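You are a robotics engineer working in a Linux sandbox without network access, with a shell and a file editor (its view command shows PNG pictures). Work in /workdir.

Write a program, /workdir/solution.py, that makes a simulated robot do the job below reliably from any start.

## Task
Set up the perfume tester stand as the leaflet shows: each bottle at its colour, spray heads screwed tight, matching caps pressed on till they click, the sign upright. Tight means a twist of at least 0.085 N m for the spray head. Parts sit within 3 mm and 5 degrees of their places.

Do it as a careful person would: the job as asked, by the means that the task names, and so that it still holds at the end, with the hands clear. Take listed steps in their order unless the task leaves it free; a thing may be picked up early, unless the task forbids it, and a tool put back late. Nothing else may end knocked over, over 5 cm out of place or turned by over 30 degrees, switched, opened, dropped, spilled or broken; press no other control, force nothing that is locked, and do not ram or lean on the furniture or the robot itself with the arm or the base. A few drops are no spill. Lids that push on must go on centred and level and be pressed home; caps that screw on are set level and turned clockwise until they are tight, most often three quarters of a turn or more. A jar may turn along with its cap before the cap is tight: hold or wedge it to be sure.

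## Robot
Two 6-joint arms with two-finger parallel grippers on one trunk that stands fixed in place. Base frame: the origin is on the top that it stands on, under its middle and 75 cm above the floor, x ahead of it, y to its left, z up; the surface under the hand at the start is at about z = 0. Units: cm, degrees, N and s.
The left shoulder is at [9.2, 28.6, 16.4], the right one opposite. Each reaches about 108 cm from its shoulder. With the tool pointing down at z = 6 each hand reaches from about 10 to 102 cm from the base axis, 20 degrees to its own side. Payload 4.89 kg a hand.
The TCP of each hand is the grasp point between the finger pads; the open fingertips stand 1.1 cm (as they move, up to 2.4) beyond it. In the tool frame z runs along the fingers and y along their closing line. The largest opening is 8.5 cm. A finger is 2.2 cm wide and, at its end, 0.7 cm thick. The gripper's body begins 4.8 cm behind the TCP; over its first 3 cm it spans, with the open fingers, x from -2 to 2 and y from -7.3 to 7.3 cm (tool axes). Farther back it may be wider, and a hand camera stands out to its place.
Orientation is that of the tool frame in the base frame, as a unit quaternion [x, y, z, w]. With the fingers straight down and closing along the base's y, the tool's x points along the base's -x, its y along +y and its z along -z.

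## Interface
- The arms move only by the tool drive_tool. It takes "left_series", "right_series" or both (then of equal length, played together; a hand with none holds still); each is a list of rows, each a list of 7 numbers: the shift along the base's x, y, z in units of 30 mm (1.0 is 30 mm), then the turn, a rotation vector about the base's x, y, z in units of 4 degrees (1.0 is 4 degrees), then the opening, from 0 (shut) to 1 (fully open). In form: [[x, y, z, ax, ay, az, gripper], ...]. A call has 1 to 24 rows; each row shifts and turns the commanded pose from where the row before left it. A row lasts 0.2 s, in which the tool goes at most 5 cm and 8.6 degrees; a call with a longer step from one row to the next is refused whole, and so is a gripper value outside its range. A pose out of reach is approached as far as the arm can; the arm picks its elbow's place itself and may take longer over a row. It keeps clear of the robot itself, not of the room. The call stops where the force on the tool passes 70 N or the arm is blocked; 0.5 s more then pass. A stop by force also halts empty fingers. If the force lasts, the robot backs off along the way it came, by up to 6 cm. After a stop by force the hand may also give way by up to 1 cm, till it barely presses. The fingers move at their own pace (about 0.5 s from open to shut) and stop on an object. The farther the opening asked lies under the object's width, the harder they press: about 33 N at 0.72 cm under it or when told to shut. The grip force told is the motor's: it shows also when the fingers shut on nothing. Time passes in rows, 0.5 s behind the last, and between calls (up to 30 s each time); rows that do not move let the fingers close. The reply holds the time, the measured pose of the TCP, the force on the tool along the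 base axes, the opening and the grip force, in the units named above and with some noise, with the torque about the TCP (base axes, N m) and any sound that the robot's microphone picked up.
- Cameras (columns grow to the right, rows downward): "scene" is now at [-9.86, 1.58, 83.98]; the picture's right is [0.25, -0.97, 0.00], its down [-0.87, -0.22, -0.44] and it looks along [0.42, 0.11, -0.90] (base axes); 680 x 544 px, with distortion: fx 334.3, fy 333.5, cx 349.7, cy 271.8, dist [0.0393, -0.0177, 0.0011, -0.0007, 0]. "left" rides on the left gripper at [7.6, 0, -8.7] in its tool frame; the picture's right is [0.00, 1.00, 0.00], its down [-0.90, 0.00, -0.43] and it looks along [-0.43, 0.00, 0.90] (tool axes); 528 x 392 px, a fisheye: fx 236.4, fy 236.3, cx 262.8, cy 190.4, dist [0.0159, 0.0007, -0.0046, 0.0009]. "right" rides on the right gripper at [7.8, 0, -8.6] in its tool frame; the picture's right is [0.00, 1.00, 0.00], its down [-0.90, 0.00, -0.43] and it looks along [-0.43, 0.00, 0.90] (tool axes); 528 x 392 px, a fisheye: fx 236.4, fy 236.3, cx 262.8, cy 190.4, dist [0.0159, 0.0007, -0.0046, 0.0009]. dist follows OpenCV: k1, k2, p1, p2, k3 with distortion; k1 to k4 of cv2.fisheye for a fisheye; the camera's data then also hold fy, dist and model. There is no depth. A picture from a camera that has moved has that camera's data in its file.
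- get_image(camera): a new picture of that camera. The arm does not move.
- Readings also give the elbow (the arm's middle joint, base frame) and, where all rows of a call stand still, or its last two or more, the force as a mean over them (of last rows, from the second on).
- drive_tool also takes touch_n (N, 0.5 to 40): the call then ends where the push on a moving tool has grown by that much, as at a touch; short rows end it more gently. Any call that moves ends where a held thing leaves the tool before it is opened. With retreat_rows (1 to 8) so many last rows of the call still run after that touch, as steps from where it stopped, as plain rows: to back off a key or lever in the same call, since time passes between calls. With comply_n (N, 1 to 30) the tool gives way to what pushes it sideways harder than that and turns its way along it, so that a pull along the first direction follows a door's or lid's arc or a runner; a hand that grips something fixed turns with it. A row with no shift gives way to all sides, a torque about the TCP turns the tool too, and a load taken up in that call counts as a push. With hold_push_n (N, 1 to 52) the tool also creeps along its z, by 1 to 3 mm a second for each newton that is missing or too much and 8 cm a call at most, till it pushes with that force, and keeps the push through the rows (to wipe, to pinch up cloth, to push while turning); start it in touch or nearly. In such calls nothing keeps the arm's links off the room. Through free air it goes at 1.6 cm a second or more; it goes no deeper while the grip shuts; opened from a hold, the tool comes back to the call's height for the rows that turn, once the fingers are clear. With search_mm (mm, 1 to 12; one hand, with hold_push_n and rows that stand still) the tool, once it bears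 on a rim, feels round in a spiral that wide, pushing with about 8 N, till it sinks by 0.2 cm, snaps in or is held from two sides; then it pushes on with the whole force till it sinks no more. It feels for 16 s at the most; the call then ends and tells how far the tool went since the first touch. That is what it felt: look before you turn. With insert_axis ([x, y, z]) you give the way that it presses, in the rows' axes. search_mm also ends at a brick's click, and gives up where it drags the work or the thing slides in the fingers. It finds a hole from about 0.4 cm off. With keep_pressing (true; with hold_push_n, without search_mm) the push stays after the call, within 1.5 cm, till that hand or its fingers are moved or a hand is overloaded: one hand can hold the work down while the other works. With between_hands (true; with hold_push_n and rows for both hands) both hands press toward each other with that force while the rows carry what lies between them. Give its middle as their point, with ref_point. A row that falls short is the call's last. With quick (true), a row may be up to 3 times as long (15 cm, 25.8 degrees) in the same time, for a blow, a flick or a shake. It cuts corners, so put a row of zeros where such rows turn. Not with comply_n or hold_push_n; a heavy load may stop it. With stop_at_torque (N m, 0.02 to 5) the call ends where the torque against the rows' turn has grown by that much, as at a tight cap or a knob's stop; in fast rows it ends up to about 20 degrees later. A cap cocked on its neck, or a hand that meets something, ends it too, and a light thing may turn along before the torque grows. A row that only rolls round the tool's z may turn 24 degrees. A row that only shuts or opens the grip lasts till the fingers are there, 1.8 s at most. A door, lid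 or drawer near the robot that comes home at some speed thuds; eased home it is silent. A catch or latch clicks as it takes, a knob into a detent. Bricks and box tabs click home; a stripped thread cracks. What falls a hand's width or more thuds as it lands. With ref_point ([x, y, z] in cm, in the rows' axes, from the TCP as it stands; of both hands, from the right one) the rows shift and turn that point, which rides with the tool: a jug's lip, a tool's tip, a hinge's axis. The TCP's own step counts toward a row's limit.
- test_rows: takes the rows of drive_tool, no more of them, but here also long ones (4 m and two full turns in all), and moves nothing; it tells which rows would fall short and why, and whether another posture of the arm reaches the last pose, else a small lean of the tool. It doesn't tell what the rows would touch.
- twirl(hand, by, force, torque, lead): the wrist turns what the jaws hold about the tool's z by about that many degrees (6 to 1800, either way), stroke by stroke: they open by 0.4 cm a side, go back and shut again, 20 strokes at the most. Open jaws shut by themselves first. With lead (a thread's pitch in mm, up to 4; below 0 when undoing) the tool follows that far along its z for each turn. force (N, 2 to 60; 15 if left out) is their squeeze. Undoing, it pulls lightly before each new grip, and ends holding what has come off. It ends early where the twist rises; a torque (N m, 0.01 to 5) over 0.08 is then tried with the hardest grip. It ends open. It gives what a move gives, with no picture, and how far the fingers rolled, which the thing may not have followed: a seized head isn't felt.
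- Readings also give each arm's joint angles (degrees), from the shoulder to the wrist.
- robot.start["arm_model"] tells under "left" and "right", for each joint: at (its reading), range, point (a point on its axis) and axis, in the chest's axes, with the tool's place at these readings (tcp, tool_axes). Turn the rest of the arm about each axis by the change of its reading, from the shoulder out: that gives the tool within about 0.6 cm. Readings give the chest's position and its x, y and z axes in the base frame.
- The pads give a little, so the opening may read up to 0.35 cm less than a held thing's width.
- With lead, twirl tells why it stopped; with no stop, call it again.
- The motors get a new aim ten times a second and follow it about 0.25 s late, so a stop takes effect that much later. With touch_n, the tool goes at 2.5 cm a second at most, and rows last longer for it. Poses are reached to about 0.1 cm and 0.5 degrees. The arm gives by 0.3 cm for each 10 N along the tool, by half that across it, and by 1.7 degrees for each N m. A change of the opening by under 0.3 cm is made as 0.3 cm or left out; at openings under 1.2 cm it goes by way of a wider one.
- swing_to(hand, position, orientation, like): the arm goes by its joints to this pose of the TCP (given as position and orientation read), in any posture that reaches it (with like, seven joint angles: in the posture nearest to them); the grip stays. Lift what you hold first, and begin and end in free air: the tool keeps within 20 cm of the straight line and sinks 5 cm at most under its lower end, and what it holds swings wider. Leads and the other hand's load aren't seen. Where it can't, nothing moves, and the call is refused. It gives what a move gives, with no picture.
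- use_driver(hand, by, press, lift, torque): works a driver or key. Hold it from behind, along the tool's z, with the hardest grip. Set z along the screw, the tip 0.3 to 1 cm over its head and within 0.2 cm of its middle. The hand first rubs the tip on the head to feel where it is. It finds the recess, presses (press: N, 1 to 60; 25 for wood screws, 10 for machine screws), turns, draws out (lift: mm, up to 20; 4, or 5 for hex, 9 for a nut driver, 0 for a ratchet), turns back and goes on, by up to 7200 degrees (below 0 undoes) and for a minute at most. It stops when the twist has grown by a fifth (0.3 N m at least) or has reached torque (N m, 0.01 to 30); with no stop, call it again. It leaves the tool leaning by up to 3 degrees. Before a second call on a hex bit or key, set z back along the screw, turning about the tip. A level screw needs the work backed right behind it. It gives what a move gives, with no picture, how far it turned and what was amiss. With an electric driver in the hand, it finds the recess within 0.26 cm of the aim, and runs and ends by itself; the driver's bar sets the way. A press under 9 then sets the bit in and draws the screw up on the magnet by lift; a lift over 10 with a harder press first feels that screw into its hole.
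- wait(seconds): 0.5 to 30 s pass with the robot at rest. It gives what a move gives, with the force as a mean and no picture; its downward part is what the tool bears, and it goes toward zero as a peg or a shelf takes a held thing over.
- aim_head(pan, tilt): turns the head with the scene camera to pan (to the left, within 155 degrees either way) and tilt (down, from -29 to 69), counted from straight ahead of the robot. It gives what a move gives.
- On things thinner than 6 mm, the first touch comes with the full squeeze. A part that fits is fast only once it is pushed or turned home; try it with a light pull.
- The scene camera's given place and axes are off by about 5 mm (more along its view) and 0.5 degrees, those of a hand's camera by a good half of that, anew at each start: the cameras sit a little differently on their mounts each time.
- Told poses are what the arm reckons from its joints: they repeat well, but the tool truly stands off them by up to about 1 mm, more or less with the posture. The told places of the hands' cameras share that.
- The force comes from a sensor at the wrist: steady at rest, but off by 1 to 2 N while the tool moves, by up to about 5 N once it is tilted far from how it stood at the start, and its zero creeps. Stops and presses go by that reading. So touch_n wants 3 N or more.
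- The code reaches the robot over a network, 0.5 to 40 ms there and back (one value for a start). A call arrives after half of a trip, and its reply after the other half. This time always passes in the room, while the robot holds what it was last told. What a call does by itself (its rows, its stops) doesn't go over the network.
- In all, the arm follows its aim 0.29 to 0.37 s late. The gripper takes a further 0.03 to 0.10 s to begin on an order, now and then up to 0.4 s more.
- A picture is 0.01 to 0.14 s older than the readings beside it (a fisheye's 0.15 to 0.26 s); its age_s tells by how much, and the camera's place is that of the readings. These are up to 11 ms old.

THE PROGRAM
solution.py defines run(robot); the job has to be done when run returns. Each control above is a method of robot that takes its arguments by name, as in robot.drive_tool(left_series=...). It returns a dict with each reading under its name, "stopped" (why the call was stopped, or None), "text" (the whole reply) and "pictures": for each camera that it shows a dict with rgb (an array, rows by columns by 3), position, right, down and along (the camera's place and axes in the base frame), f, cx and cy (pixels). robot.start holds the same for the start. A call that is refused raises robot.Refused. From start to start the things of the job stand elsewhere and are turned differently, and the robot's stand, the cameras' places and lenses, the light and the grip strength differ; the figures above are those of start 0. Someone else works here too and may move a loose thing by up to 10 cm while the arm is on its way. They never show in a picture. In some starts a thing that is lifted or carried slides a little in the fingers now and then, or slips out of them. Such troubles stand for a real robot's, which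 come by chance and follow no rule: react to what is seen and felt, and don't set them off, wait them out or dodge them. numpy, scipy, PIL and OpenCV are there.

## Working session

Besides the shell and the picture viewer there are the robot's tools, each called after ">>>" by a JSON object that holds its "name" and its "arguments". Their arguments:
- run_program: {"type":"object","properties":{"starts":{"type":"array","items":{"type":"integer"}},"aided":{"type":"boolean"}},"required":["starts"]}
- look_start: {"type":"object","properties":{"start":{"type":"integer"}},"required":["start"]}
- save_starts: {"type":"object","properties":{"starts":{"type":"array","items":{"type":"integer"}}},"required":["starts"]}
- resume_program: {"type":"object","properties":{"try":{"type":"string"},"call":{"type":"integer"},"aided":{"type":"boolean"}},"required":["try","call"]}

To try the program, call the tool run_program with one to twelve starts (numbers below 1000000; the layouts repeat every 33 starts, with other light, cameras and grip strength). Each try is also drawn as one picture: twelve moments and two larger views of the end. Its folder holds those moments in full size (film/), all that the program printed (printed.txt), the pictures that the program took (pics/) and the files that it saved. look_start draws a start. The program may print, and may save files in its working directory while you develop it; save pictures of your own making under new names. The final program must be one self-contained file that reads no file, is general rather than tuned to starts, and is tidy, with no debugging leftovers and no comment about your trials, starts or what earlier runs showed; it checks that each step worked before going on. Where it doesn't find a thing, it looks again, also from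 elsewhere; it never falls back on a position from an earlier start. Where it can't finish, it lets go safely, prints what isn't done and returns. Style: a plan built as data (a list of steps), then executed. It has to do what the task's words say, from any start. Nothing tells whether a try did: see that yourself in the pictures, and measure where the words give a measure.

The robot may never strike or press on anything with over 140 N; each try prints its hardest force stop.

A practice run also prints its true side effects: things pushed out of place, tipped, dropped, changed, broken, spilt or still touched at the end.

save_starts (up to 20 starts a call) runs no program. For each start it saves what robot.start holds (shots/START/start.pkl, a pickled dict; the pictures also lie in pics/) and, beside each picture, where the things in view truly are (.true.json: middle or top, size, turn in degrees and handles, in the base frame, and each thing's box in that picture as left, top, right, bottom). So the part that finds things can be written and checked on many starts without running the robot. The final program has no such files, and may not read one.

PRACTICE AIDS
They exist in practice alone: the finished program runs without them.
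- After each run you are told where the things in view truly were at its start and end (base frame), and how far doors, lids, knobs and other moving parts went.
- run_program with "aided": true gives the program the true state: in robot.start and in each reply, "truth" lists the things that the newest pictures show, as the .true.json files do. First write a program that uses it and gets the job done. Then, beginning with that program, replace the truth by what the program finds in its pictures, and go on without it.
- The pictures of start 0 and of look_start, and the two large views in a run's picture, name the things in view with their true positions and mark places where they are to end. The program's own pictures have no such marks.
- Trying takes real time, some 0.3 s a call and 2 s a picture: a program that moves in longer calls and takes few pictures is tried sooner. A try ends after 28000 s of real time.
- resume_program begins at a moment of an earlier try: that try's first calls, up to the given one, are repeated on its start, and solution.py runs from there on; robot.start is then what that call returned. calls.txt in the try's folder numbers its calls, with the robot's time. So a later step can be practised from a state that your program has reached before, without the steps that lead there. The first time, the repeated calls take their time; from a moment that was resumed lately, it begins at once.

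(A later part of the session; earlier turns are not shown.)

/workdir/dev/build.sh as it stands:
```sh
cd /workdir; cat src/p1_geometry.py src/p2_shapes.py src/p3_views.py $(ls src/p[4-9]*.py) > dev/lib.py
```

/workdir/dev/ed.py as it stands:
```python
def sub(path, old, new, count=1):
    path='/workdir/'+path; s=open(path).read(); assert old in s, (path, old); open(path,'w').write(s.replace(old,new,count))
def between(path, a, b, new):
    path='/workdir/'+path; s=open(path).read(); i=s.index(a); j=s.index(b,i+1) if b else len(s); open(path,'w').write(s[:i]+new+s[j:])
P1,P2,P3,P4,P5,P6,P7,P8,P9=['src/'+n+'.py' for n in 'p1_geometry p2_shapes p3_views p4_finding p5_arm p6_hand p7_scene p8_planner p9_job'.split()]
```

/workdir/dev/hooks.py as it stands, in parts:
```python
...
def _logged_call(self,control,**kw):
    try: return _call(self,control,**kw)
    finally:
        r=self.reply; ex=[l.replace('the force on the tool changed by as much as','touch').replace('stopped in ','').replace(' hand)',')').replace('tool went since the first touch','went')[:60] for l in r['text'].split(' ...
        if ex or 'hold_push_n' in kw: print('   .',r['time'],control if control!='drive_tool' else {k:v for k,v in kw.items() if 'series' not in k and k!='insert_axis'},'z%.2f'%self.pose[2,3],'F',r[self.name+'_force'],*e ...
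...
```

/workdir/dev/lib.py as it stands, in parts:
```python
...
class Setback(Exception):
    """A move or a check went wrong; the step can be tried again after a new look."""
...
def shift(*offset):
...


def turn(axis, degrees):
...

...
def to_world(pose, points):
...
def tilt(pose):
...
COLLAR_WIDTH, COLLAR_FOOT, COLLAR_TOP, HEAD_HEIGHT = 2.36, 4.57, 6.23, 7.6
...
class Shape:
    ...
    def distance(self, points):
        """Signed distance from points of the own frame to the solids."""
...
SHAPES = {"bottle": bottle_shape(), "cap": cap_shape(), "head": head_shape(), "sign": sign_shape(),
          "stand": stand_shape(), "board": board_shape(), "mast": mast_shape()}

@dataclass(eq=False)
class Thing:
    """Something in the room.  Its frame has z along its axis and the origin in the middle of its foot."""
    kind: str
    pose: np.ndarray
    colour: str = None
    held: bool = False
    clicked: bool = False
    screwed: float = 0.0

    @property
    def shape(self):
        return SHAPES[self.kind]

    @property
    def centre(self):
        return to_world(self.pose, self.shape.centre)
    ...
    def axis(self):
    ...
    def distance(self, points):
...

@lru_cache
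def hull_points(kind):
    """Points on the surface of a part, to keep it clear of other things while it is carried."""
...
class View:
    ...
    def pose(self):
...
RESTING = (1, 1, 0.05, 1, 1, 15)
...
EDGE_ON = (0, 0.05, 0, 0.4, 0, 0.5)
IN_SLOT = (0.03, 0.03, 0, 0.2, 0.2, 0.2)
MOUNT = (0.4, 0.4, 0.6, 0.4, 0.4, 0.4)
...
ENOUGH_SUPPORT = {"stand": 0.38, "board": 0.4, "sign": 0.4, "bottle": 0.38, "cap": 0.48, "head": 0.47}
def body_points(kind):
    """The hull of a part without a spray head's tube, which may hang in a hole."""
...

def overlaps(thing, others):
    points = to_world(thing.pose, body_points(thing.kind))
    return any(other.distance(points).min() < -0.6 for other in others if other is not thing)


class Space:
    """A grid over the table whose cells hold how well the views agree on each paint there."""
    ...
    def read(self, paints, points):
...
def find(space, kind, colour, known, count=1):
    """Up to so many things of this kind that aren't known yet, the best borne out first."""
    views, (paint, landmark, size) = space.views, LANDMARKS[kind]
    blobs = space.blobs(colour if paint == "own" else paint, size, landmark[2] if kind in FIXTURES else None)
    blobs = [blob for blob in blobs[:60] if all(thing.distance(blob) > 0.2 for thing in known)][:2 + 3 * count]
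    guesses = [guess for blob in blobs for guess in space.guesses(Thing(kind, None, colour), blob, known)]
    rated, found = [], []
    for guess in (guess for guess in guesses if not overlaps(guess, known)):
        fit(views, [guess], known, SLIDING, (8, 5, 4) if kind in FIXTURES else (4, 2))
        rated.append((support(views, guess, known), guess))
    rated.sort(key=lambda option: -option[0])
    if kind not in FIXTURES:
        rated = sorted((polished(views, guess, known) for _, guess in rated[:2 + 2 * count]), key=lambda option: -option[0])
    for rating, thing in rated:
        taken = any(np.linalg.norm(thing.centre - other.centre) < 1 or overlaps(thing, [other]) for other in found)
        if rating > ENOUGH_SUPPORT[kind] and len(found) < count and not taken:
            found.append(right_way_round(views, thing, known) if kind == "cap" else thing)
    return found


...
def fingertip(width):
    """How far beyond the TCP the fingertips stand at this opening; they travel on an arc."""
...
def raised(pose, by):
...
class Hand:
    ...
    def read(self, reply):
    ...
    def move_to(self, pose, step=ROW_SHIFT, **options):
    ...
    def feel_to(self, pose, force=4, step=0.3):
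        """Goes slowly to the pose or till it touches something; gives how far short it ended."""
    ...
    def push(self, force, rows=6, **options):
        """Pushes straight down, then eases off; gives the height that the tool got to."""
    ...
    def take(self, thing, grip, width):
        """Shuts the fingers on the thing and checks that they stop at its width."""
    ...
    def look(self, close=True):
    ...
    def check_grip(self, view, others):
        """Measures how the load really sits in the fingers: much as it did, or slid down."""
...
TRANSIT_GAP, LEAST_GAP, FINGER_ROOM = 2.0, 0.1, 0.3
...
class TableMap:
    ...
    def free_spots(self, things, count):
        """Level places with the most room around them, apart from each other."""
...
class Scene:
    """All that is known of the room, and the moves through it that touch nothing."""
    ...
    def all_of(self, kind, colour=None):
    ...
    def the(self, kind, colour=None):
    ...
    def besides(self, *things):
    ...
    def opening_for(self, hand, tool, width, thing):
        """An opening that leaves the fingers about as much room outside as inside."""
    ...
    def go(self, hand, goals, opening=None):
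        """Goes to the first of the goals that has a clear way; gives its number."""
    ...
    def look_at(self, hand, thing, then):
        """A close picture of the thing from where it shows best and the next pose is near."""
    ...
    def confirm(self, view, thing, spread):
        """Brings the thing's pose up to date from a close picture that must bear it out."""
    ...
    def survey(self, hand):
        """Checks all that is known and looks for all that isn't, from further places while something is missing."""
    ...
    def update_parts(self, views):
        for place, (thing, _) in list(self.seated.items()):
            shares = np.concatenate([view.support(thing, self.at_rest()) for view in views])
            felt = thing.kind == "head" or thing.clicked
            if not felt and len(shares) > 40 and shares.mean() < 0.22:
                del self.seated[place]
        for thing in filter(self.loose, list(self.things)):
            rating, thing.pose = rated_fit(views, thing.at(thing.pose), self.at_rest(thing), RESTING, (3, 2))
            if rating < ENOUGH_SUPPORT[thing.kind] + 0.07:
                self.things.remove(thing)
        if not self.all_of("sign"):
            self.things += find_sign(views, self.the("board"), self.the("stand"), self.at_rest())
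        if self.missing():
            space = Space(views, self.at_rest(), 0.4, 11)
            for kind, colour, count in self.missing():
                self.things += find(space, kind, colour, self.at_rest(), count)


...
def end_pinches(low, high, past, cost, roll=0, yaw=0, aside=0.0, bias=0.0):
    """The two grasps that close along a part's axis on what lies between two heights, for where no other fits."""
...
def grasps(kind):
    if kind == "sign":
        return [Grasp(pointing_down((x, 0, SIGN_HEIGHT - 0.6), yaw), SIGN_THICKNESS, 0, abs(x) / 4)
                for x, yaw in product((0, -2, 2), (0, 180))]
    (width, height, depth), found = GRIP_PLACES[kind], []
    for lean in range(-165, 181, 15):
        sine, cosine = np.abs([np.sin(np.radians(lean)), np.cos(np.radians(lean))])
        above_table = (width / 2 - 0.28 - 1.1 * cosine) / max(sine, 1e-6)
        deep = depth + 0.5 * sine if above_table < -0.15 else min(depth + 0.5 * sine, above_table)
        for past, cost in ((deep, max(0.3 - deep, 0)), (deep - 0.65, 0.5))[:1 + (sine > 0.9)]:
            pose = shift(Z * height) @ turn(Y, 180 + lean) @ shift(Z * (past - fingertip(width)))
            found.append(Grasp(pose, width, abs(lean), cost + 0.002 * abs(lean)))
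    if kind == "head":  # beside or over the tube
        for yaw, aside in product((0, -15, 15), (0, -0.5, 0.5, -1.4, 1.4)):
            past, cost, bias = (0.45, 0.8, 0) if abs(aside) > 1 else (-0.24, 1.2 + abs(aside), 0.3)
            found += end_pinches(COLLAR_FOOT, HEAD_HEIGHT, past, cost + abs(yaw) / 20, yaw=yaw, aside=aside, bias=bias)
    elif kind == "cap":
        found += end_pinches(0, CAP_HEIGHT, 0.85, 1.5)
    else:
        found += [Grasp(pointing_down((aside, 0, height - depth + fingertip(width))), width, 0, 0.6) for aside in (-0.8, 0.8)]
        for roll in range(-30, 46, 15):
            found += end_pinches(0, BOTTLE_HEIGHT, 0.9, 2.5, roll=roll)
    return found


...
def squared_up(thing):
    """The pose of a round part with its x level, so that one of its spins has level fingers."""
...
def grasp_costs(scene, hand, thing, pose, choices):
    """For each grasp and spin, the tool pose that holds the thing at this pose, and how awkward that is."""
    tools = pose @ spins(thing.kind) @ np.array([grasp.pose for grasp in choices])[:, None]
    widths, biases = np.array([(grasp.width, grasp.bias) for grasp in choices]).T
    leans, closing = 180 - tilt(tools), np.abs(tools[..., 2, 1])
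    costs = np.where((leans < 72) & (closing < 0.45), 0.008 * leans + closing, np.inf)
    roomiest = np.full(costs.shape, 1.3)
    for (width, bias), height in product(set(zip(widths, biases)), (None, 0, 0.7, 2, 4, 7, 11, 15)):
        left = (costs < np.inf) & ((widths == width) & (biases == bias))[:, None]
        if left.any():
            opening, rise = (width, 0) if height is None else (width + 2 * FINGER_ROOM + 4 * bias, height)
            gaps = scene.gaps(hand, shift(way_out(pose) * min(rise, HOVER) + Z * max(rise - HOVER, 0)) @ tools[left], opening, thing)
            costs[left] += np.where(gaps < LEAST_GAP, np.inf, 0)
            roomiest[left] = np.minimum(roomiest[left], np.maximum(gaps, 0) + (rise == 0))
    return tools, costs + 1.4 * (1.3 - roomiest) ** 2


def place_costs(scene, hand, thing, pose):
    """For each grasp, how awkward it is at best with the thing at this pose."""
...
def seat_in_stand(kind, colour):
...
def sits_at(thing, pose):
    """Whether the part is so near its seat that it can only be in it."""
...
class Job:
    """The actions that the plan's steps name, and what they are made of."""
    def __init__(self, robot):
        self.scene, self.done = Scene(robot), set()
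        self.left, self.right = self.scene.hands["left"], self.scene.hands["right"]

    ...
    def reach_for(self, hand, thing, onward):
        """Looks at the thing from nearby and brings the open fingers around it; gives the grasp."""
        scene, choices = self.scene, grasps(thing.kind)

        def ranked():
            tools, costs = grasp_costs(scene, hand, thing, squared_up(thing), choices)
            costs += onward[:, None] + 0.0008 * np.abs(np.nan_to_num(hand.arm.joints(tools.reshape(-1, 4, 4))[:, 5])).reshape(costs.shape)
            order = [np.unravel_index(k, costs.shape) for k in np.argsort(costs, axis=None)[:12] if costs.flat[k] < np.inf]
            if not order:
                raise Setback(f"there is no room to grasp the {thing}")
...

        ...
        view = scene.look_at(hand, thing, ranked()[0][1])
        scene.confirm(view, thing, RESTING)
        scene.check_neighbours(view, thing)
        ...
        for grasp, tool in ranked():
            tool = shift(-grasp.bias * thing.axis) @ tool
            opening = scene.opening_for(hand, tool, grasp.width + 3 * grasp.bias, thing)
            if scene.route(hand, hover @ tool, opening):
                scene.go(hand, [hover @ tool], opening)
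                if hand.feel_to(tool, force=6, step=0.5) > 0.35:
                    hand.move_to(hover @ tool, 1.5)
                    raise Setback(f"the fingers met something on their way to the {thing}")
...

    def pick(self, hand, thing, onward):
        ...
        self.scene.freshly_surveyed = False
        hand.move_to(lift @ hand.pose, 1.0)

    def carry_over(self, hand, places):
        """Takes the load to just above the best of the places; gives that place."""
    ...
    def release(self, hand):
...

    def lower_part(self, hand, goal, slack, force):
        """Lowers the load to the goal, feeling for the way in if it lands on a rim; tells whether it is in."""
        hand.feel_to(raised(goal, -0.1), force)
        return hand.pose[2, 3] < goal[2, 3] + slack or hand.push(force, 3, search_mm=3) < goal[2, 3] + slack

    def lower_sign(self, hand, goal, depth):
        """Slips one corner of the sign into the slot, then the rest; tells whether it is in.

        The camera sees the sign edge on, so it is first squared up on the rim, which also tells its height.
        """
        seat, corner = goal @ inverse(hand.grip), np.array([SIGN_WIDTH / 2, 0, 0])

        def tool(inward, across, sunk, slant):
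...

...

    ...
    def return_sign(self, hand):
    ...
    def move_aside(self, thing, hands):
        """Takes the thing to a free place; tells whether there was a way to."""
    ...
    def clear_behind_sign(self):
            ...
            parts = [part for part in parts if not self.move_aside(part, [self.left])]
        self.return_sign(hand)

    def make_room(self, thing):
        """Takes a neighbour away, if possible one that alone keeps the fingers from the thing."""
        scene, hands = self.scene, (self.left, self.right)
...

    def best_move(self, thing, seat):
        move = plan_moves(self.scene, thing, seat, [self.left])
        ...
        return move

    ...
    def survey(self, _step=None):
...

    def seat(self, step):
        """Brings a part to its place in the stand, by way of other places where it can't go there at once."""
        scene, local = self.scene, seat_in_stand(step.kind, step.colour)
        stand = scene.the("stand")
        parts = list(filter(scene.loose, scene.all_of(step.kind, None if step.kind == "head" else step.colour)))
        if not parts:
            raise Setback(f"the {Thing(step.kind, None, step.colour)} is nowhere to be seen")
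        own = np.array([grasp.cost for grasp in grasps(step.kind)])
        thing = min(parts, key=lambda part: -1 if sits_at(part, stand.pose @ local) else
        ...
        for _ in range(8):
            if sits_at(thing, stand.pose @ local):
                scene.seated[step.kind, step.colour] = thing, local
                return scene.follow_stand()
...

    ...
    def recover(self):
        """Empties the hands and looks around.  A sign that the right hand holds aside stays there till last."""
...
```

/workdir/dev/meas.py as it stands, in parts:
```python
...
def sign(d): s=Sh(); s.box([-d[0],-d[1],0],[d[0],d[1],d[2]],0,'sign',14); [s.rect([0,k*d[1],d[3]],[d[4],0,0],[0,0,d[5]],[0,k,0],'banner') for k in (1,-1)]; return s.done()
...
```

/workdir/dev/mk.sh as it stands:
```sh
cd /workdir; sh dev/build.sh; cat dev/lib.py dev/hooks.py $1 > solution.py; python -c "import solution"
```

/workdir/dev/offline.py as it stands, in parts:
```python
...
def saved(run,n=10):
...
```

View /workdir/view/b.png

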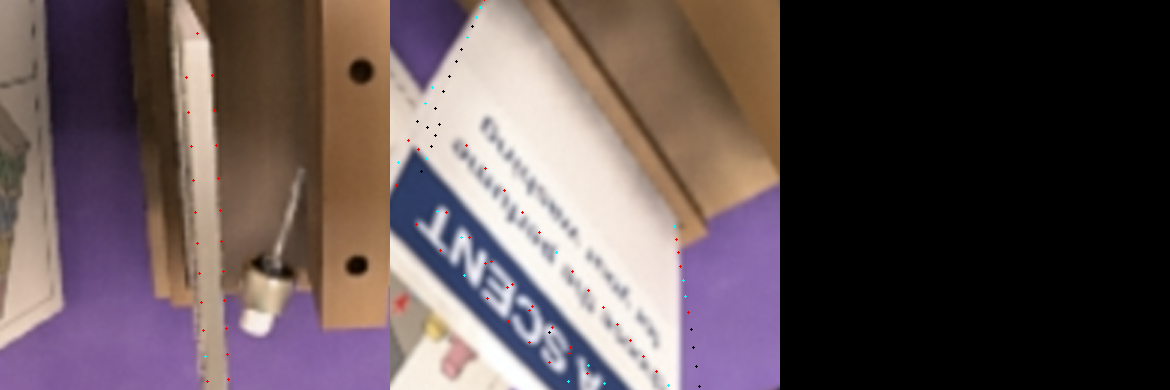

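View /workdir/view/a.png

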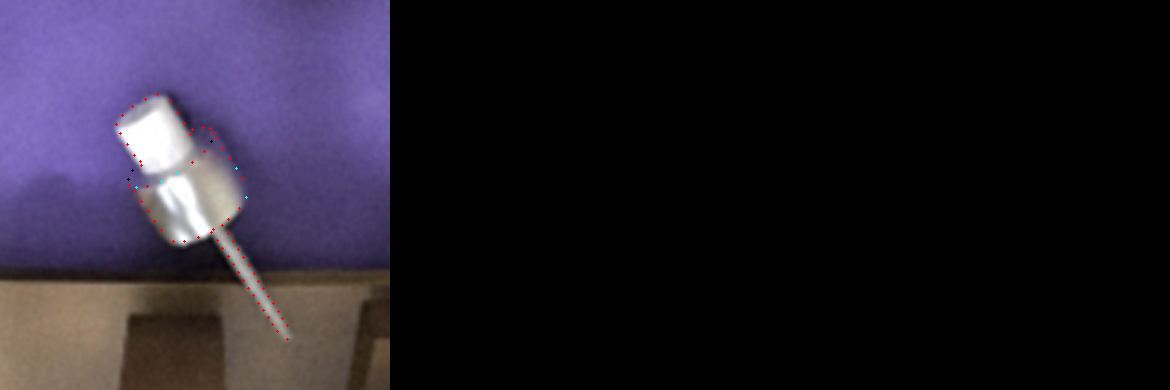

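```bash
cd /workdir/dev; python - <<'EOF'
from ed import *
sub(P4,'''def overlaps(thing, others):
    points = to_world(thing.pose, body_points(thing.kind))
    return any(other.distance(points).min() < -0.6 for other in others if other is not thing)
''','''def overlaps(thing, others):
    """Whether the thing reaches into one of the others, or is that very thing once more."""
    points = to_world(thing.pose, body_points(thing.kind))
    return any(other.distance(points).min() < -0.6 or other.kind == thing.kind and other.distance(points.mean(0)) < 0
               for other in others if other is not thing)
''')
sub(P4,'''        taken = any(np.linalg.norm(thing.centre - other.centre) < 1 or overlaps(thing, [other]) for other in found)
        if rating > ENOUGH_SUPPORT[kind] and len(found) < count and not taken:
''','''        if rating > ENOUGH_SUPPORT[kind] and len(found) < count and not overlaps(thing, found):
''')
EOF
cd ..; sh dev/build.sh; cd dev; python -c "
from lib import *
print(body_points('head').mean(0), SHAPES['head'].distance(body_points('head').mean(0)))"
cat > short.py <<'EOF'
def _run(robot):
    job=Job(robot); job.survey(); s=job.scene; h=job.left
    head=min((t for t in s.all_of('head') if tilt(t.pose)>60),key=lambda t:np.linalg.norm(t.centre-(34,2,0)))
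    spot=next(s.table.free_spots(s.besides(head),3))
    job.move_aside(head,[h])
    V=[(0.78,0,0,0,0.4),(0.70,0,0,0,0.4),(0.62,0,0,0,0.4),(0.88,0,0,0,0.4),(0.98,0,0,0,0.4),(0.78,0.25,0,0,0.4),(0.78,-0.25,0,0,0.4),(0.78,0.45,0,0,0.7),(0.78,-0.45,0,0,0.7),
       (0.78,0,0.6,0,0.4),(0.78,0,0.95,0,0.4),(0.78,0,0,15,0.55),(0.78,0.1,0.5,-15,0.55),(0.78,0.1,0,30,0.7)]
    for up,along,aside,yaw,room in V:
        try:
            g=end_pinches(COLLAR_FOOT+along,COLLAR_TOP+along,-up,0,yaw=yaw,aside=aside)
            tools,costs=grasp_costs(s,h,head,squared_up(head),g); k=np.unravel_index(costs.argmin(),costs.shape)
            view=s.look_at(h,head,tools[k]); s.confirm(view,head,RESTING)
            tools,costs=grasp_costs(s,h,head,squared_up(head),g); k=np.unravel_index(costs.argmin(),costs.shape)
            tool=tools[k]; s.go(h,[raised(tool,5)],1.66+2*room); short=h.feel_to(tool,6,0.5)
            print('TRY',up,along,aside,yaw,room,'short %.2f'%short)
            h.take(head,end_pinches(COLLAR_FOOT,COLLAR_TOP,-up,0,aside=aside)[k[0]].pose,1.66); p=h.pose
            h.move_to(raised(p,5),1.0); h.move_to(shift(0,8,12)@p); h.move_to(raised(p,2))
            v=h.look(); print('  OK w',h.width,[(t['centre'],t['tilt']) for t in v.truth if 'head' in t['name'] and np.linalg.norm(t['centre']-head.centre)<3],head.centre.round(2))
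            h.check_grip(v,s.besides(head))
            h.feel_to(raised(p,-0.1),step=0.15); job.release(h)
        except Setback as e:
            print('FAIL',e); h.move_to(raised(h.pose,5)); job.recover()
            head=min((t for t in s.all_of('head') if tilt(t.pose)>60),key=lambda t:np.linalg.norm(t.centre-head.centre))
EOF
sh mk.sh dev/short.py; sed -i 's/^def run(robot):\n    np/XX/' hooks.py; tail -3 ../solution.py
```

```text
[-2.97381167e-17  2.57730345e-17  5.93071429e+00] -0.2992857142857126
        except Setback as e:
            print('FAIL',e); h.move_to(raised(h.pose,5)); job.recover()
            head=min((t for t in s.all_of('head') if tilt(t.pose)>60),key=lambda t:np.linalg.norm(t.centre-head.centre))
```

>>> {"name": "run_program", "arguments": {"starts": [113,108], "aided": true}}

```text
start 113: the program ran to its end; ended at 480 s after 276 calls; force stops 0; side effects: none; picture: runs/023_start113/film.png
truly, at the start (base frame, cm): tester stand middle [25.9, -9.4, 1.8], turned 47.0 degrees; pink rose tester middle [28.0, 20.4, 4.6], turned -90.0 degrees; yellow lemon tester middle [28.0, 34.8, 4.6], turned -90.0 degrees; blue ocean tester middle [29.3, 13.9, 4.6], turned 135.0 degrees; green mint tester middle [28.0, 27.6, 4.6], turned -90.0 degrees; scent sign middle [40.5, 31.0, 8.3], turned -90.0 degrees; spray head middle [37.4, 36.9, 2.0], turned 1.0 degrees; pink tester cap middle [21.3, 27.6, 2.7], turned -90.0 degrees; spray head middle [34.8, 27.6, 5.0], turned -90.0 degrees; yellow tester cap middle [19.4, 6.2, 1.6], turned -5.0 degrees; spray head middle [38.4, 19.0, 2.0], turned 162.0 degrees; blue tester cap middle [21.3, 34.8, 2.7], turned -90.0 degrees; spray head middle [38.1, 2.7, 1.2], turned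 92.0 degrees; green tester cap middle [20.4, 19.8, 2.7], turned -88.0 degrees; perfume bottle trigger middle [66.2, -13.8, 2.9], turned to -0.0 degrees (shut 0.0, open 16.0); perfume spray bottle middle [62.9, -20.7, 2.9], turned 173.0 degrees
truly, at the end (base frame, cm): tester stand middle [25.9, -9.4, 1.8], turned 47.0 degrees; pink rose tester middle [28.0, 20.4, 4.6], turned -90.0 degrees; yellow lemon tester middle [28.0, 34.8, 4.6], turned -90.0 degrees; blue ocean tester middle [29.3, 13.9, 4.6], turned 135.0 degrees; green mint tester middle [28.0, 27.6, 4.6], turned -90.0 degrees; scent sign middle [40.5, 31.0, 8.3], turned -90.0 degrees; spray head middle [37.4, 36.9, 2.0], turned 1.0 degrees; pink tester cap middle [21.3, 27.6, 2.7], turned -90.0 degrees; spray head middle [34.8, 27.6, 5.0], turned -90.0 degrees; yellow tester cap middle [19.4, 6.2, 1.6], turned -5.0 degrees; spray head middle [38.4, 19.0, 2.0], turned 162.0 degrees; blue tester cap middle [21.3, 34.8, 2.7], turned -90.0 degrees; spray head middle [34.2, -21.3, 1.2], turned 97.0 degrees; green tester cap middle [20.4, 19.8, 2.7], turned -88.0 degrees; tester parts board middle [30.5, 24.0, 2.9], turned -90.0 degrees; tester stand leaflet middle [55.4, 22.9, 13.3], turned -90.0 degrees
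truly, parts that move: perfume bottle trigger turns from 0 (shut) to 16 (open) degrees: -0 at the start, -0 to -0 on the way, -0 at the end
TRY 0.78 0 0 0 0.4 short 0.10
TRY 0.7 0 0 0 0.4 short 0.09
TRY 0.62 0 0 0 0.4 short 0.09
TRY 0.88 0 0 0 0.4 short 0.04
FAIL the fingers shut to 0.0 cm on the spray head
TRY 0.98 0 0 0 0.4 short 0.06
FAIL the fingers shut to 0.0 cm on the spray head
TRY 0.78 0.25 0 0 0.4 short 0.03
FAIL the spray head slipped out of the fingers
TRY 0.78 -0.25 0 0 0.4 short 0.14
TRY 0.78 0.45 0 0 0.7 short 0.08
TRY 0.78 -0.45 0 0 0.7 short 0.08
TRY 0.78 0 0.6 0 0.4 short 0.13
TRY 0.78 0 0.95 0 0.4 short 0.06
TRY 0.78 0 0 15 0.55 short 0.03
FAIL the fingers shut to 0.0 cm on the spray head
TRY 0.78 0.1 0.5 -15 0.55 short 0.08
FAIL the fingers shut to 0.0 cm on the spray head
TRY 0.78 0.1 0 30 0.7 short 0.05
FAIL the fingers shut to 0.0 cm on the spray head
END t480/w601

start 108: the program ran to its end; ended at 543 s after 327 calls; force stops 0; side effects: none; picture: runs/023_start108/film.png
truly, at the start (base frame, cm): tester stand middle [28.5, -13.4, 1.8], turned -163.0 degrees; pink rose tester middle [28.0, 20.4, 4.6], turned -90.0 degrees; yellow lemon tester middle [27.2, 33.3, 4.6], turned -173.0 degrees; blue ocean tester middle [29.1, 13.9, 4.6], turned -47.0 degrees; green mint tester middle [28.0, 27.6, 4.6], turned -90.0 degrees; scent sign middle [40.5, 31.0, 8.3], turned -90.0 degrees; spray head middle [37.8, 35.9, 2.0], turned -2.0 degrees; pink tester cap middle [21.6, 26.1, 2.7], turned 72.0 degrees; spray head middle [38.5, 25.4, 2.0], turned -175.0 degrees; yellow tester cap middle [18.9, 11.7, 2.7], turned -62.0 degrees; spray head middle [34.8, 20.4, 5.0], turned -90.0 degrees; blue tester cap middle [21.3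, 34.8, 2.7], turned -90.0 degrees; spray head middle [34.9, 7.9, 1.2], turned 72.0 degrees; green tester cap middle [21.3, 20.4, 2.7], turned -90.0 degrees; perfume bottle trigger middle [66.2, -13.8, 2.9], turned to -0.0 degrees (shut 0.0, open 16.0); tester stand leaflet middle [55.2, 20.6, 13.3], turned -90.0 degrees
truly, at the end (base frame, cm): tester stand middle [28.5, -13.4, 1.8], turned -163.0 degrees; pink rose tester middle [28.0, 20.4, 4.6], turned -90.0 degrees; yellow lemon tester middle [27.2, 33.3, 4.6], turned -173.0 degrees; blue ocean tester middle [29.1, 13.9, 4.6], turned -47.0 degrees; green mint tester middle [28.0, 27.6, 4.6], turned -90.0 degrees; scent sign middle [40.5, 31.0, 8.3], turned -90.0 degrees; spray head middle [37.8, 35.9, 2.0], turned -2.0 degrees; pink tester cap middle [21.6, 26.1, 2.7], turned 72.0 degrees; spray head middle [38.5, 25.4, 2.0], turned -175.0 degrees; yellow tester cap middle [18.9, 11.7, 2.7], turned -62.0 degrees; spray head middle [34.8, 20.4, 5.0], turned -90.0 degrees; blue tester cap middle [21.3, 34.8, 2.7], turned -90.0 degrees; spray head middle [23.4, -0.9, 1.2], turned 130.0 degrees; green tester cap middle [21.3, 20.4, 2.7], turned -90.0 degrees; tester parts board middle [30.5, 24.0, 2.9], turned -90.0 degrees; tester stand leaflet middle [55.2, 20.6, 13.3], turned -90.0 degrees
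truly, parts that move: perfume bottle trigger turns from 0 (shut) to 16 (open) degrees: -0 at the start, -0 to -0 on the way, -0 at the end
TRY 0.78 0 0 0 0.4 short 0.07
TRY 0.7 0 0 0 0.4 short 0.10
TRY 0.62 0 0 0 0.4 short 0.06
TRY 0.88 0 0 0 0.4 short 0.03
FAIL the fingers shut to 0.0 cm on the spray head
TRY 0.98 0 0 0 0.4 short 0.06
FAIL the fingers shut to 0.0 cm on the spray head
TRY 0.78 0.25 0 0 0.4 short 0.14
FAIL the spray head doesn't sit in the fingers as it should
TRY 0.78 -0.25 0 0 0.4 short 0.04
TRY 0.78 0.45 0 0 0.7 short 0.08
FAIL the spray head doesn't sit in the fingers as it should
TRY 0.78 -0.45 0 0 0.7 short 0.09
FAIL the fingers shut to 0.0 cm on the spray head
TRY 0.78 0 0.6 0 0.4 short 0.09
TRY 0.78 0 0.95 0 0.4 short 0.04
TRY 0.78 0 0 15 0.55 short 0.02
TRY 0.78 0.1 0.5 -15 0.55 short 0.12
TRY 0.78 0.1 0 30 0.7 short 0.11
FAIL the fingers shut to 0.0 cm on the spray head
END t543/w669
```

```bash
cd /workdir; for k in 113 108; do grep -v "^   v.*stand\|^##\|let go\|   \. " runs/023_start$k/trace.txt | cut -c1-150 | grep -A4 "^TRY" | grep -v "^--\| d \[.*\] [0-9.]* s0\|take"; done
```

```text
TRY 0.78 0 0 0 0.4 short 0.10
  OK w 1.72 [([35.1, -21.0, 3.4], 94)] [ 35.19 -21.14   3.21]
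   v13 grip spray head d [-0.05  0.02 -0.11] [ 0.  -0.  -0.1] s0.38 err [ 0.11 -0.2  -0.09]
TRY 0.7 0 0 0 0.4 short 0.09
  OK w 1.72 [([35.1, -21.1, 3.3], 94)] [ 35.2  -21.09   3.15]
   v15 grip spray head d [-0.08  0.01 -0.17] [ 0.  -0.  -0.1] s0.37 err [ 0.11 -0.06  0.02]
TRY 0.62 0 0 0 0.4 short 0.09
  OK w 1.72 [([35.1, -21.1, 3.2], 93)] [ 35.22 -21.05   3.21]
   v17 grip spray head d [-0.1   0.03 -0.21] [ 0.  -0.  -0.2] s0.47 err [ 0.15 -0.04  0.23]
TRY 0.88 0 0 0 0.4 short 0.04
FAIL the fingers shut to 0.0 cm on the spray head
TRY 0.98 0 0 0 0.4 short 0.06
FAIL the fingers shut to 0.0 cm on the spray head
TRY 0.78 0.25 0 0 0.4 short 0.03
FAIL the spray head slipped out of the fingers
TRY 0.78 -0.25 0 0 0.4 short 0.14
  OK w 1.68 [([33.4, -21.2, 3.1], 88)] [ 33.4  -21.33   3.12]
   v43 grip spray head d [0.02 0.02 0.05] [-0.  -0.   0.2] s0.48 err [ 0.03 -0.11 -0.03]
TRY 0.78 0.45 0 0 0.7 short 0.08
  OK w 1.72 [([33.9, -21.3, 3.5], 96)] [ 34.06 -21.4    3.05]
   v45 grip spray head d [-0.04  0.02 -0.1 ] [-0. -0.  0.] s0.41 err [ 0.18 -0.13 -0.36]
TRY 0.78 -0.45 0 0 0.7 short 0.08
  OK w 1.68 [([33.5, -21.2, 3.1], 87)] [ 33.49 -21.38   3.19]
   v47 grip spray head d [-0.    0.02  0.3 ] [-0.  -0.   0.2] s0.50 err [ 0.01 -0.18 -0.21]
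TRY 0.78 0 0.6 0 0.4 short 0.13
  OK w 1.72 [([33.6, -21.1, 3.3], 93)] [ 33.7  -21.2    3.04]
   v49 grip spray head d [-0.07  0.01 -0.17] [ 0.  -0.  -0.1] s0.40 err [ 0.11 -0.17 -0.09]
TRY 0.78 0 0.95 0 0.4 short 0.06
  OK w 1.68 [([33.6, -21.0, 3.2], 91)] [ 33.71 -21.     3.18]
   v51 grip spray head d [-0.04  0.01 -0.1 ] [ 0.  -0.  -0.1] s0.37 err [ 0.12 -0.05  0.09]
TRY 0.78 0 0 15 0.55 short 0.03
FAIL the fingers shut to 0.0 cm on the spray head
TRY 0.78 0.1 0.5 -15 0.55 short 0.08
FAIL the fingers shut to 0.0 cm on the spray head
TRY 0.78 0.1 0 30 0.7 short 0.05
FAIL the fingers shut to 0.0 cm on the spray head
END t480/w601
TRY 0.78 0 0 0 0.4 short 0.07
  OK w 1.68 [([16.0, 0.1, 3.2], 90)] [15.96  0.04  3.13]
   v13 grip spray head d [ 0.    0.03 -0.01] [ 0.  -0.  -0.1] s0.46 err [-0.01 -0.08 -0.06]
TRY 0.7 0 0 0 0.4 short 0.10
  OK w 1.73 [([16.2, -0.1, 3.2], 93)] [16.22 -0.11  3.08]
   v15 grip spray head d [-0.09  0.03  0.09] [ 0. -0.  0.] s0.42 err [-0.02 -0.1  -0.21]
TRY 0.62 0 0 0 0.4 short 0.06
  OK w 1.73 [([16.3, 0.1, 3.5], 96)] [16.27 -0.06  3.21]
   v17 grip spray head d [-0.01  0.03 -0.05] [ 0.  -0.  -0.1] s0.30 err [-0.01 -0.18 -0.25]
TRY 0.88 0 0 0 0.4 short 0.03
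FAIL the fingers shut to 0.0 cm on the spray head
TRY 0.98 0 0 0 0.4 short 0.06
FAIL the fingers shut to 0.0 cm on the spray head
TRY 0.78 0.25 0 0 0.4 short 0.14
  OK w 1.73 [([16.1, 0.0, 3.6], 99)] [16.2  -0.04  3.12]
   v35 grip spray head d [0. 0. 0.] [0. 0. 0.] s0.15 err [ 0.1  -0.04 -0.48]
FAIL the spray head doesn't sit in the fingers as it should
TRY 0.78 -0.25 0 0 0.4 short 0.04
  OK w 1.68 [([23.6, -0.6, 3.1], 88)] [23.74 -0.68  3.15]
   v52 grip spray head d [-0.   -0.    0.01] [-0.  -0.   0.2] s0.60 err [ 0.14 -0.09  0.04]
TRY 0.78 0.45 0 0 0.7 short 0.08
  OK w 1.68 [([23.9, -0.4, 3.7], 103)] [24.18 -0.37  3.29]
   v54 grip spray head d [0. 0. 0.] [0. 0. 0.] s0.18 err [ 0.28  0.03 -0.41]
FAIL the spray head doesn't sit in the fingers as it should
TRY 0.78 -0.45 0 0 0.7 short 0.09
FAIL the fingers shut to 0.0 cm on the spray head
TRY 0.78 0 0.6 0 0.4 short 0.09
  OK w 1.68 [([23.0, -0.8, 3.2], 90)] [23.13 -0.93  3.2 ]
   v79 grip spray head d [-0.01 -0.01 -0.03] [-0.  0.  0.] s0.57 err [ 0.13 -0.14  0.03]
TRY 0.78 0 0.95 0 0.4 short 0.04
  OK w 1.68 [([23.0, -0.9, 3.1], 89)] [23.17 -1.06  3.13]
   v81 grip spray head d [0.03 0.   0.06] [0. 0. 0.] s0.49 err [ 0.15 -0.14 -0.03]
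TRY 0.78 0 0 15 0.55 short 0.02
  OK w 1.73 [([22.7, -0.3, 3.1], 90)] [22.95 -0.69  3.15]
   v83 grip spray head d [-0.01  0.02  0.54] [-0.  -0.   0.1] s0.46 err [ 0.27 -0.39 -0.49]
TRY 0.78 0.1 0.5 -15 0.55 short 0.12
  OK w 1.73 [([23.4, -1.0, 3.5], 97)] [23.74 -1.19  3.01]
   v85 grip spray head d [-0.03 -0.01 -0.06] [-0.  -0.   0.1] s0.34 err [ 0.35 -0.22 -0.43]
TRY 0.78 0.1 0 30 0.7 short 0.11
FAIL the fingers shut to 0.0 cm on the spray head
END t543/w669
```

```bash
cd /workdir; python - <<'EOF'
import glob,re,collections
C=collections.defaultdict(list)
for f in sorted(glob.glob('runs/0[12]*/trace.txt')):
    if f[5:8]>='023' or f[5:8]<'018': continue
    L=open(f).read().split('\n')
    for i,l in enumerate(L):
        m=re.search(r'take \w+ spray head.* w3.0 o(\S+) g\[(.*)\]',l)
        if m:
            g=[abs(float(x)) for x in m.group(2).split()]
            nxt=next(x for x in L[i+1:] if not x.startswith('   .'))
            C[(g[0],g[1])].append('ok' if ' grip ' in nxt else nxt.split(': ')[-1][:24])
for k,v in C.items(): print(k,collections.Counter(v))
EOF
```

```text
(1.4, 1.9) Counter({'ok': 19, 'the spray head slipped o': 3, 'the fingers shut to 2.2 ': 1, 'the fingers shut to 2.3 ': 1})
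(0.0, 2.6) Counter({'ok': 7, 'the fingers shut to 1.7 ': 1})
(0.5, 2.6) Counter({'the fingers shut to 1.7 ': 2, 'ok': 2})
```

```bash
cd /workdir/dev; python - <<'EOF'
from ed import *
between(P8,'@dataclass(eq=False)\nclass Grasp','@lru_cache\ndef grasps','''@dataclass(eq=False)
class Grasp:
    """A tool pose in a part's frame.  The lean is that of the fingers from the part's axis."""
    pose: np.ndarray
    width: float
    lean: float
    cost: float = 0.0


def end_pinches(low, high, past, cost, roll=0, aside=0.0):
    """The two grasps that close along a part's axis on what lies between two heights, for where no other fits."""
    middle, length = shift(Z * (low + high) / 2) @ turn(Z, roll) @ turn(X, 90), high - low
    return [Grasp(middle @ turn(Z, side) @ shift(aside, 0, past - fingertip(length)), length, 90, cost) for side in (0, 180)]


''')
between(P8,'    if kind == "head":  # beside','    elif kind == "cap"','''    if kind == "head":  # on the collar, just over the button, or else beside the tube
        for aside in (0, -0.5, 0.5, -0.95, 0.95):
            found += end_pinches(COLLAR_FOOT - 0.1, COLLAR_TOP - 0.1, -0.64, 0.8 + 0.2 * abs(aside), aside=aside)
        for aside in (-1.4, 1.4):
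            found += end_pinches(COLLAR_FOOT, HEAD_HEIGHT, 0.45, 1.8, aside=aside)
''')
between(P8,'    widths, biases =','    leans, closing','''    widths = np.array([grasp.width for grasp in choices])
''')
between(P8,'    for (width, bias), height','            gaps = scene.gaps','''    for width, height in product(set(widths), (None, 0, 0.7, 2, 4, 7, 11, 15)):
        left = (costs < np.inf) & (widths == width)[:, None]
        if left.any():
            opening, rise = (width, 0) if height is None else (width + 2 * FINGER_ROOM, height)
''')
sub(P9,'''        self.scene, self.done = Scene(robot), set()
''','''        self.scene, self.done, self.failed_grasps = Scene(robot), set(), []
''')
sub(P9,'''            order = [np.unravel_index''','''            costs += sum(0.5 * (np.linalg.norm((tools - failed)[..., :3, 3], axis=2) < 0.3) for failed in self.failed_grasps)
            order = [np.unravel_index''')
sub(P9,'''scene.confirm(view, thing, RESTING)''','''scene.confirm(view, thing, IN_HOLDER if thing.kind == "sign" else RESTING)''')
sub(P9,'''            tool = shift(-grasp.bias * thing.axis) @ tool
            opening = scene.opening_for(hand, tool, grasp.width + 3 * grasp.bias, thing)
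''','''            opening = scene.opening_for(hand, tool, grasp.width, thing)
''')
sub(P9,'''                scene.go(hand, [hover @ tool], opening)
''','''                scene.go(hand, [hover @ tool], opening)
                self.failed_grasps.append(tool)  # till the thing is lifted
''')
sub(P9,'''        hand.move_to(lift @ hand.pose, 1.0)
''','''        hand.move_to(lift @ hand.pose, 1.0)
        self.failed_grasps.pop()
''')
between(P9,'    def lower_part','    def lower_sign','''    def lower_part(self, hand, goal, slack, force):
        """Lowers the load to the goal, feeling for the way in at each rim that it lands on; tells whether it is in."""
        for _ in range(2):
            hand.feel_to(raised(goal, -0.1), force)
            rim = hand.pose[2, 3] - goal[2, 3]
            height = rim if rim < slack else hand.push(force, 3, search_mm=3) - goal[2, 3]
            if height < slack or rim - height < 2:
                break
            hand.move_to(raised(goal, height + 0.5), 0.3)
        return height < slack

''')
sub(P9,'''        self.return_sign(hand)

    def make_room''','''        self.return_sign(hand)
        self.survey()

    def make_room''')
between(P9,'    def seat(self, step)','            if sits_at(thing, stand.pose @ local):\n                scene.seated','''    def seat(self, step):
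        """Brings a part to its place in the stand, by way of other places where it can't go there at once."""
        scene, local, thing = self.scene, seat_in_stand(step.kind, step.colour), None
        for _ in range(8):
            stand = scene.the("stand")
            if thing not in scene.things:
                thing = self.handiest_part(step, stand.pose @ local)
''')
sub(P9,'''    def best_move(self''','''    def handiest_part(self, step, seat):
        scene, own = self.scene, np.array([grasp.cost for grasp in grasps(step.kind)])
        parts = list(filter(scene.loose, scene.all_of(step.kind, None if step.kind == "head" else step.colour)))
        if not parts:
            raise Setback(f"the {Thing(step.kind, None, step.colour)} is nowhere to be seen")
        return min(parts, key=lambda part: -1 if sits_at(part, seat) else (place_costs(scene, self.left, part, squared_up(part)) + own).min())

    def best_move(self''')
sub(P3,'IN_SLOT = ','IN_HOLDER = (0.15, 0.15, 0.05, 1, 1, 1)\nIN_SLOT = ')
sub(P7,'''            if rating < ENOUGH_SUPPORT[thing.kind] + 0.07:
''','''            if rating < ENOUGH_SUPPORT[thing.kind] + 0.07 or thing.kind == "sign":  # the sign may lean another way by now
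''')
sub('dev/hooks.py',"l.strip()]","l.strip() and not l.startswith('stops so far')]")
EOF
cd ..; sh dev/mk.sh; cat dev/t_plan.py; cd dev; export OMP_NUM_THREADS=1; python - <<'EOF'
from offline import *
s=saved('022_start119',82); sign=s.the('sign'); print(sign.centre,sign.axis)
for h in s.hands.values(): print(place_costs(s,h,sign,sign.pose))
EOF
```

```text
from offline import *
class Dry(Job):
    def __init__(s,scene): s.scene=scene; s.done=set(); s.left,s.right=scene.hands['left'],scene.hands['right']; s.out=''
    def pick(s,hand,t,onward):
        c=place_costs(s.scene,hand,t,squared_up(t))+onward; g=grasps(t.kind)[c.argmin()]; hand.load=t; s.cur=t
        s.txt='%s%s%s%.1f'%('R' if hand is s.right else '',t.kind[0].upper(),('E' if g.bias else 'e') if abs(g.width-GRIP_PLACES.get(t.kind,[0.5])[0])>0.1 else '/%d:'%g.lean,c.min()); s.cost=c.min()
        if c.min()==np.inf: s.out+=' '+s.txt; raise Setback('pick')
    def set_down(s,hand,places): hand.load.pose=places[0]; s.out+=' %s>%.0f'%(s.txt,tilt(places[0])); hand.load=None
    def insert(s,hand,f,place):
        hand.load.pose=place(); hand.load=None
        if s.cost>2.2 or s.txt[0]=='R': s.out+=' '+s.txt
    def clear_behind_sign(s):
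        sign=s.scene.the('sign'); parts=s.behind_sign(); s.scene.things.remove(sign); s.out+=' SIGN('
        for _ in range(2): parts=[p for p in parts if not s.move_aside(p,[s.left])]
        s.scene.things.append(sign); s.out+=')'
    def make_room(s,t): s.out+=' room[%s]'%t; Job.make_room(s,t)
def sim(s):
    j=Dry(s)
    try:
        for st in PLAN:
            if st.action=='seat': j.seat(st)
            if st.action=='tighten':
                h,l=s.seated['head',st.colour]; s.seated['head',st.colour]=h,l@shift(0,0,-0.6); s.follow_stand()
                T=np.array([s.the('stand').pose@t for t in over_pocket(st.colour,8.37,2.36)])
                if (s.gaps(j.left,T,3.6,h)>0.1).sum()<8: j.out+=' twirl%d'%(s.gaps(j.left,T,3.6,h)>0.1).sum()
    except Setback as e: j.out+=' FAIL %s: %s'%(st,e)
    return j.out
if __name__=='__main__':
    for a in sys.argv[1:]:
        t0=time.time()
        if ',' in a: i,f=map(int,a.split(',')); s=layout(i,f); s.table=table_from(4)
        else: s=saved(a)
        print(a,sim(s),'%.0fs'%(time.time()-t0),flush=True)
[40.7  31.67  8.3 ] [0.09 0.   1.  ]
[0.13 0.13 0.13 0.13 0.13 0.13]
[inf inf inf inf inf inf]
```

```bash
cd /workdir/dev; sed -i "s/('E' if g.bias else 'e')/('E' if g.width<2 else 'e')/; s/s.done=set();/s.done=set(); s.failed_grasps=[];/" t_plan.py; export OMP_NUM_THREADS=1; (python t_plan.py 022_start113 022_start119 & python t_plan.py 022_start108 022_start131; wait)
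```

```text
022_start113  H/90:4.0>90 H/60:2.6 HE5.0>90 H/60:2.6 HE6.4>90 H/60:2.6 C/60:2.9>0 61s
022_start108  HE4.4>90 H/60:2.6 HE6.3>90 H/60:2.6 room[spray head] SIGN( HE3.5>90) H/60:3.5 62s
022_start131  H/60:3.7 H/75:5.4>90 H/60:2.6 HE6.5>90 H/60:2.6 53s
022_start119  Be6.7>90 B/60:2.9>0 H/75:4.2>90 H/60:2.6 HE5.1>90 H/60:2.6 RHE7.6>90 H/60:2.6 55s
```

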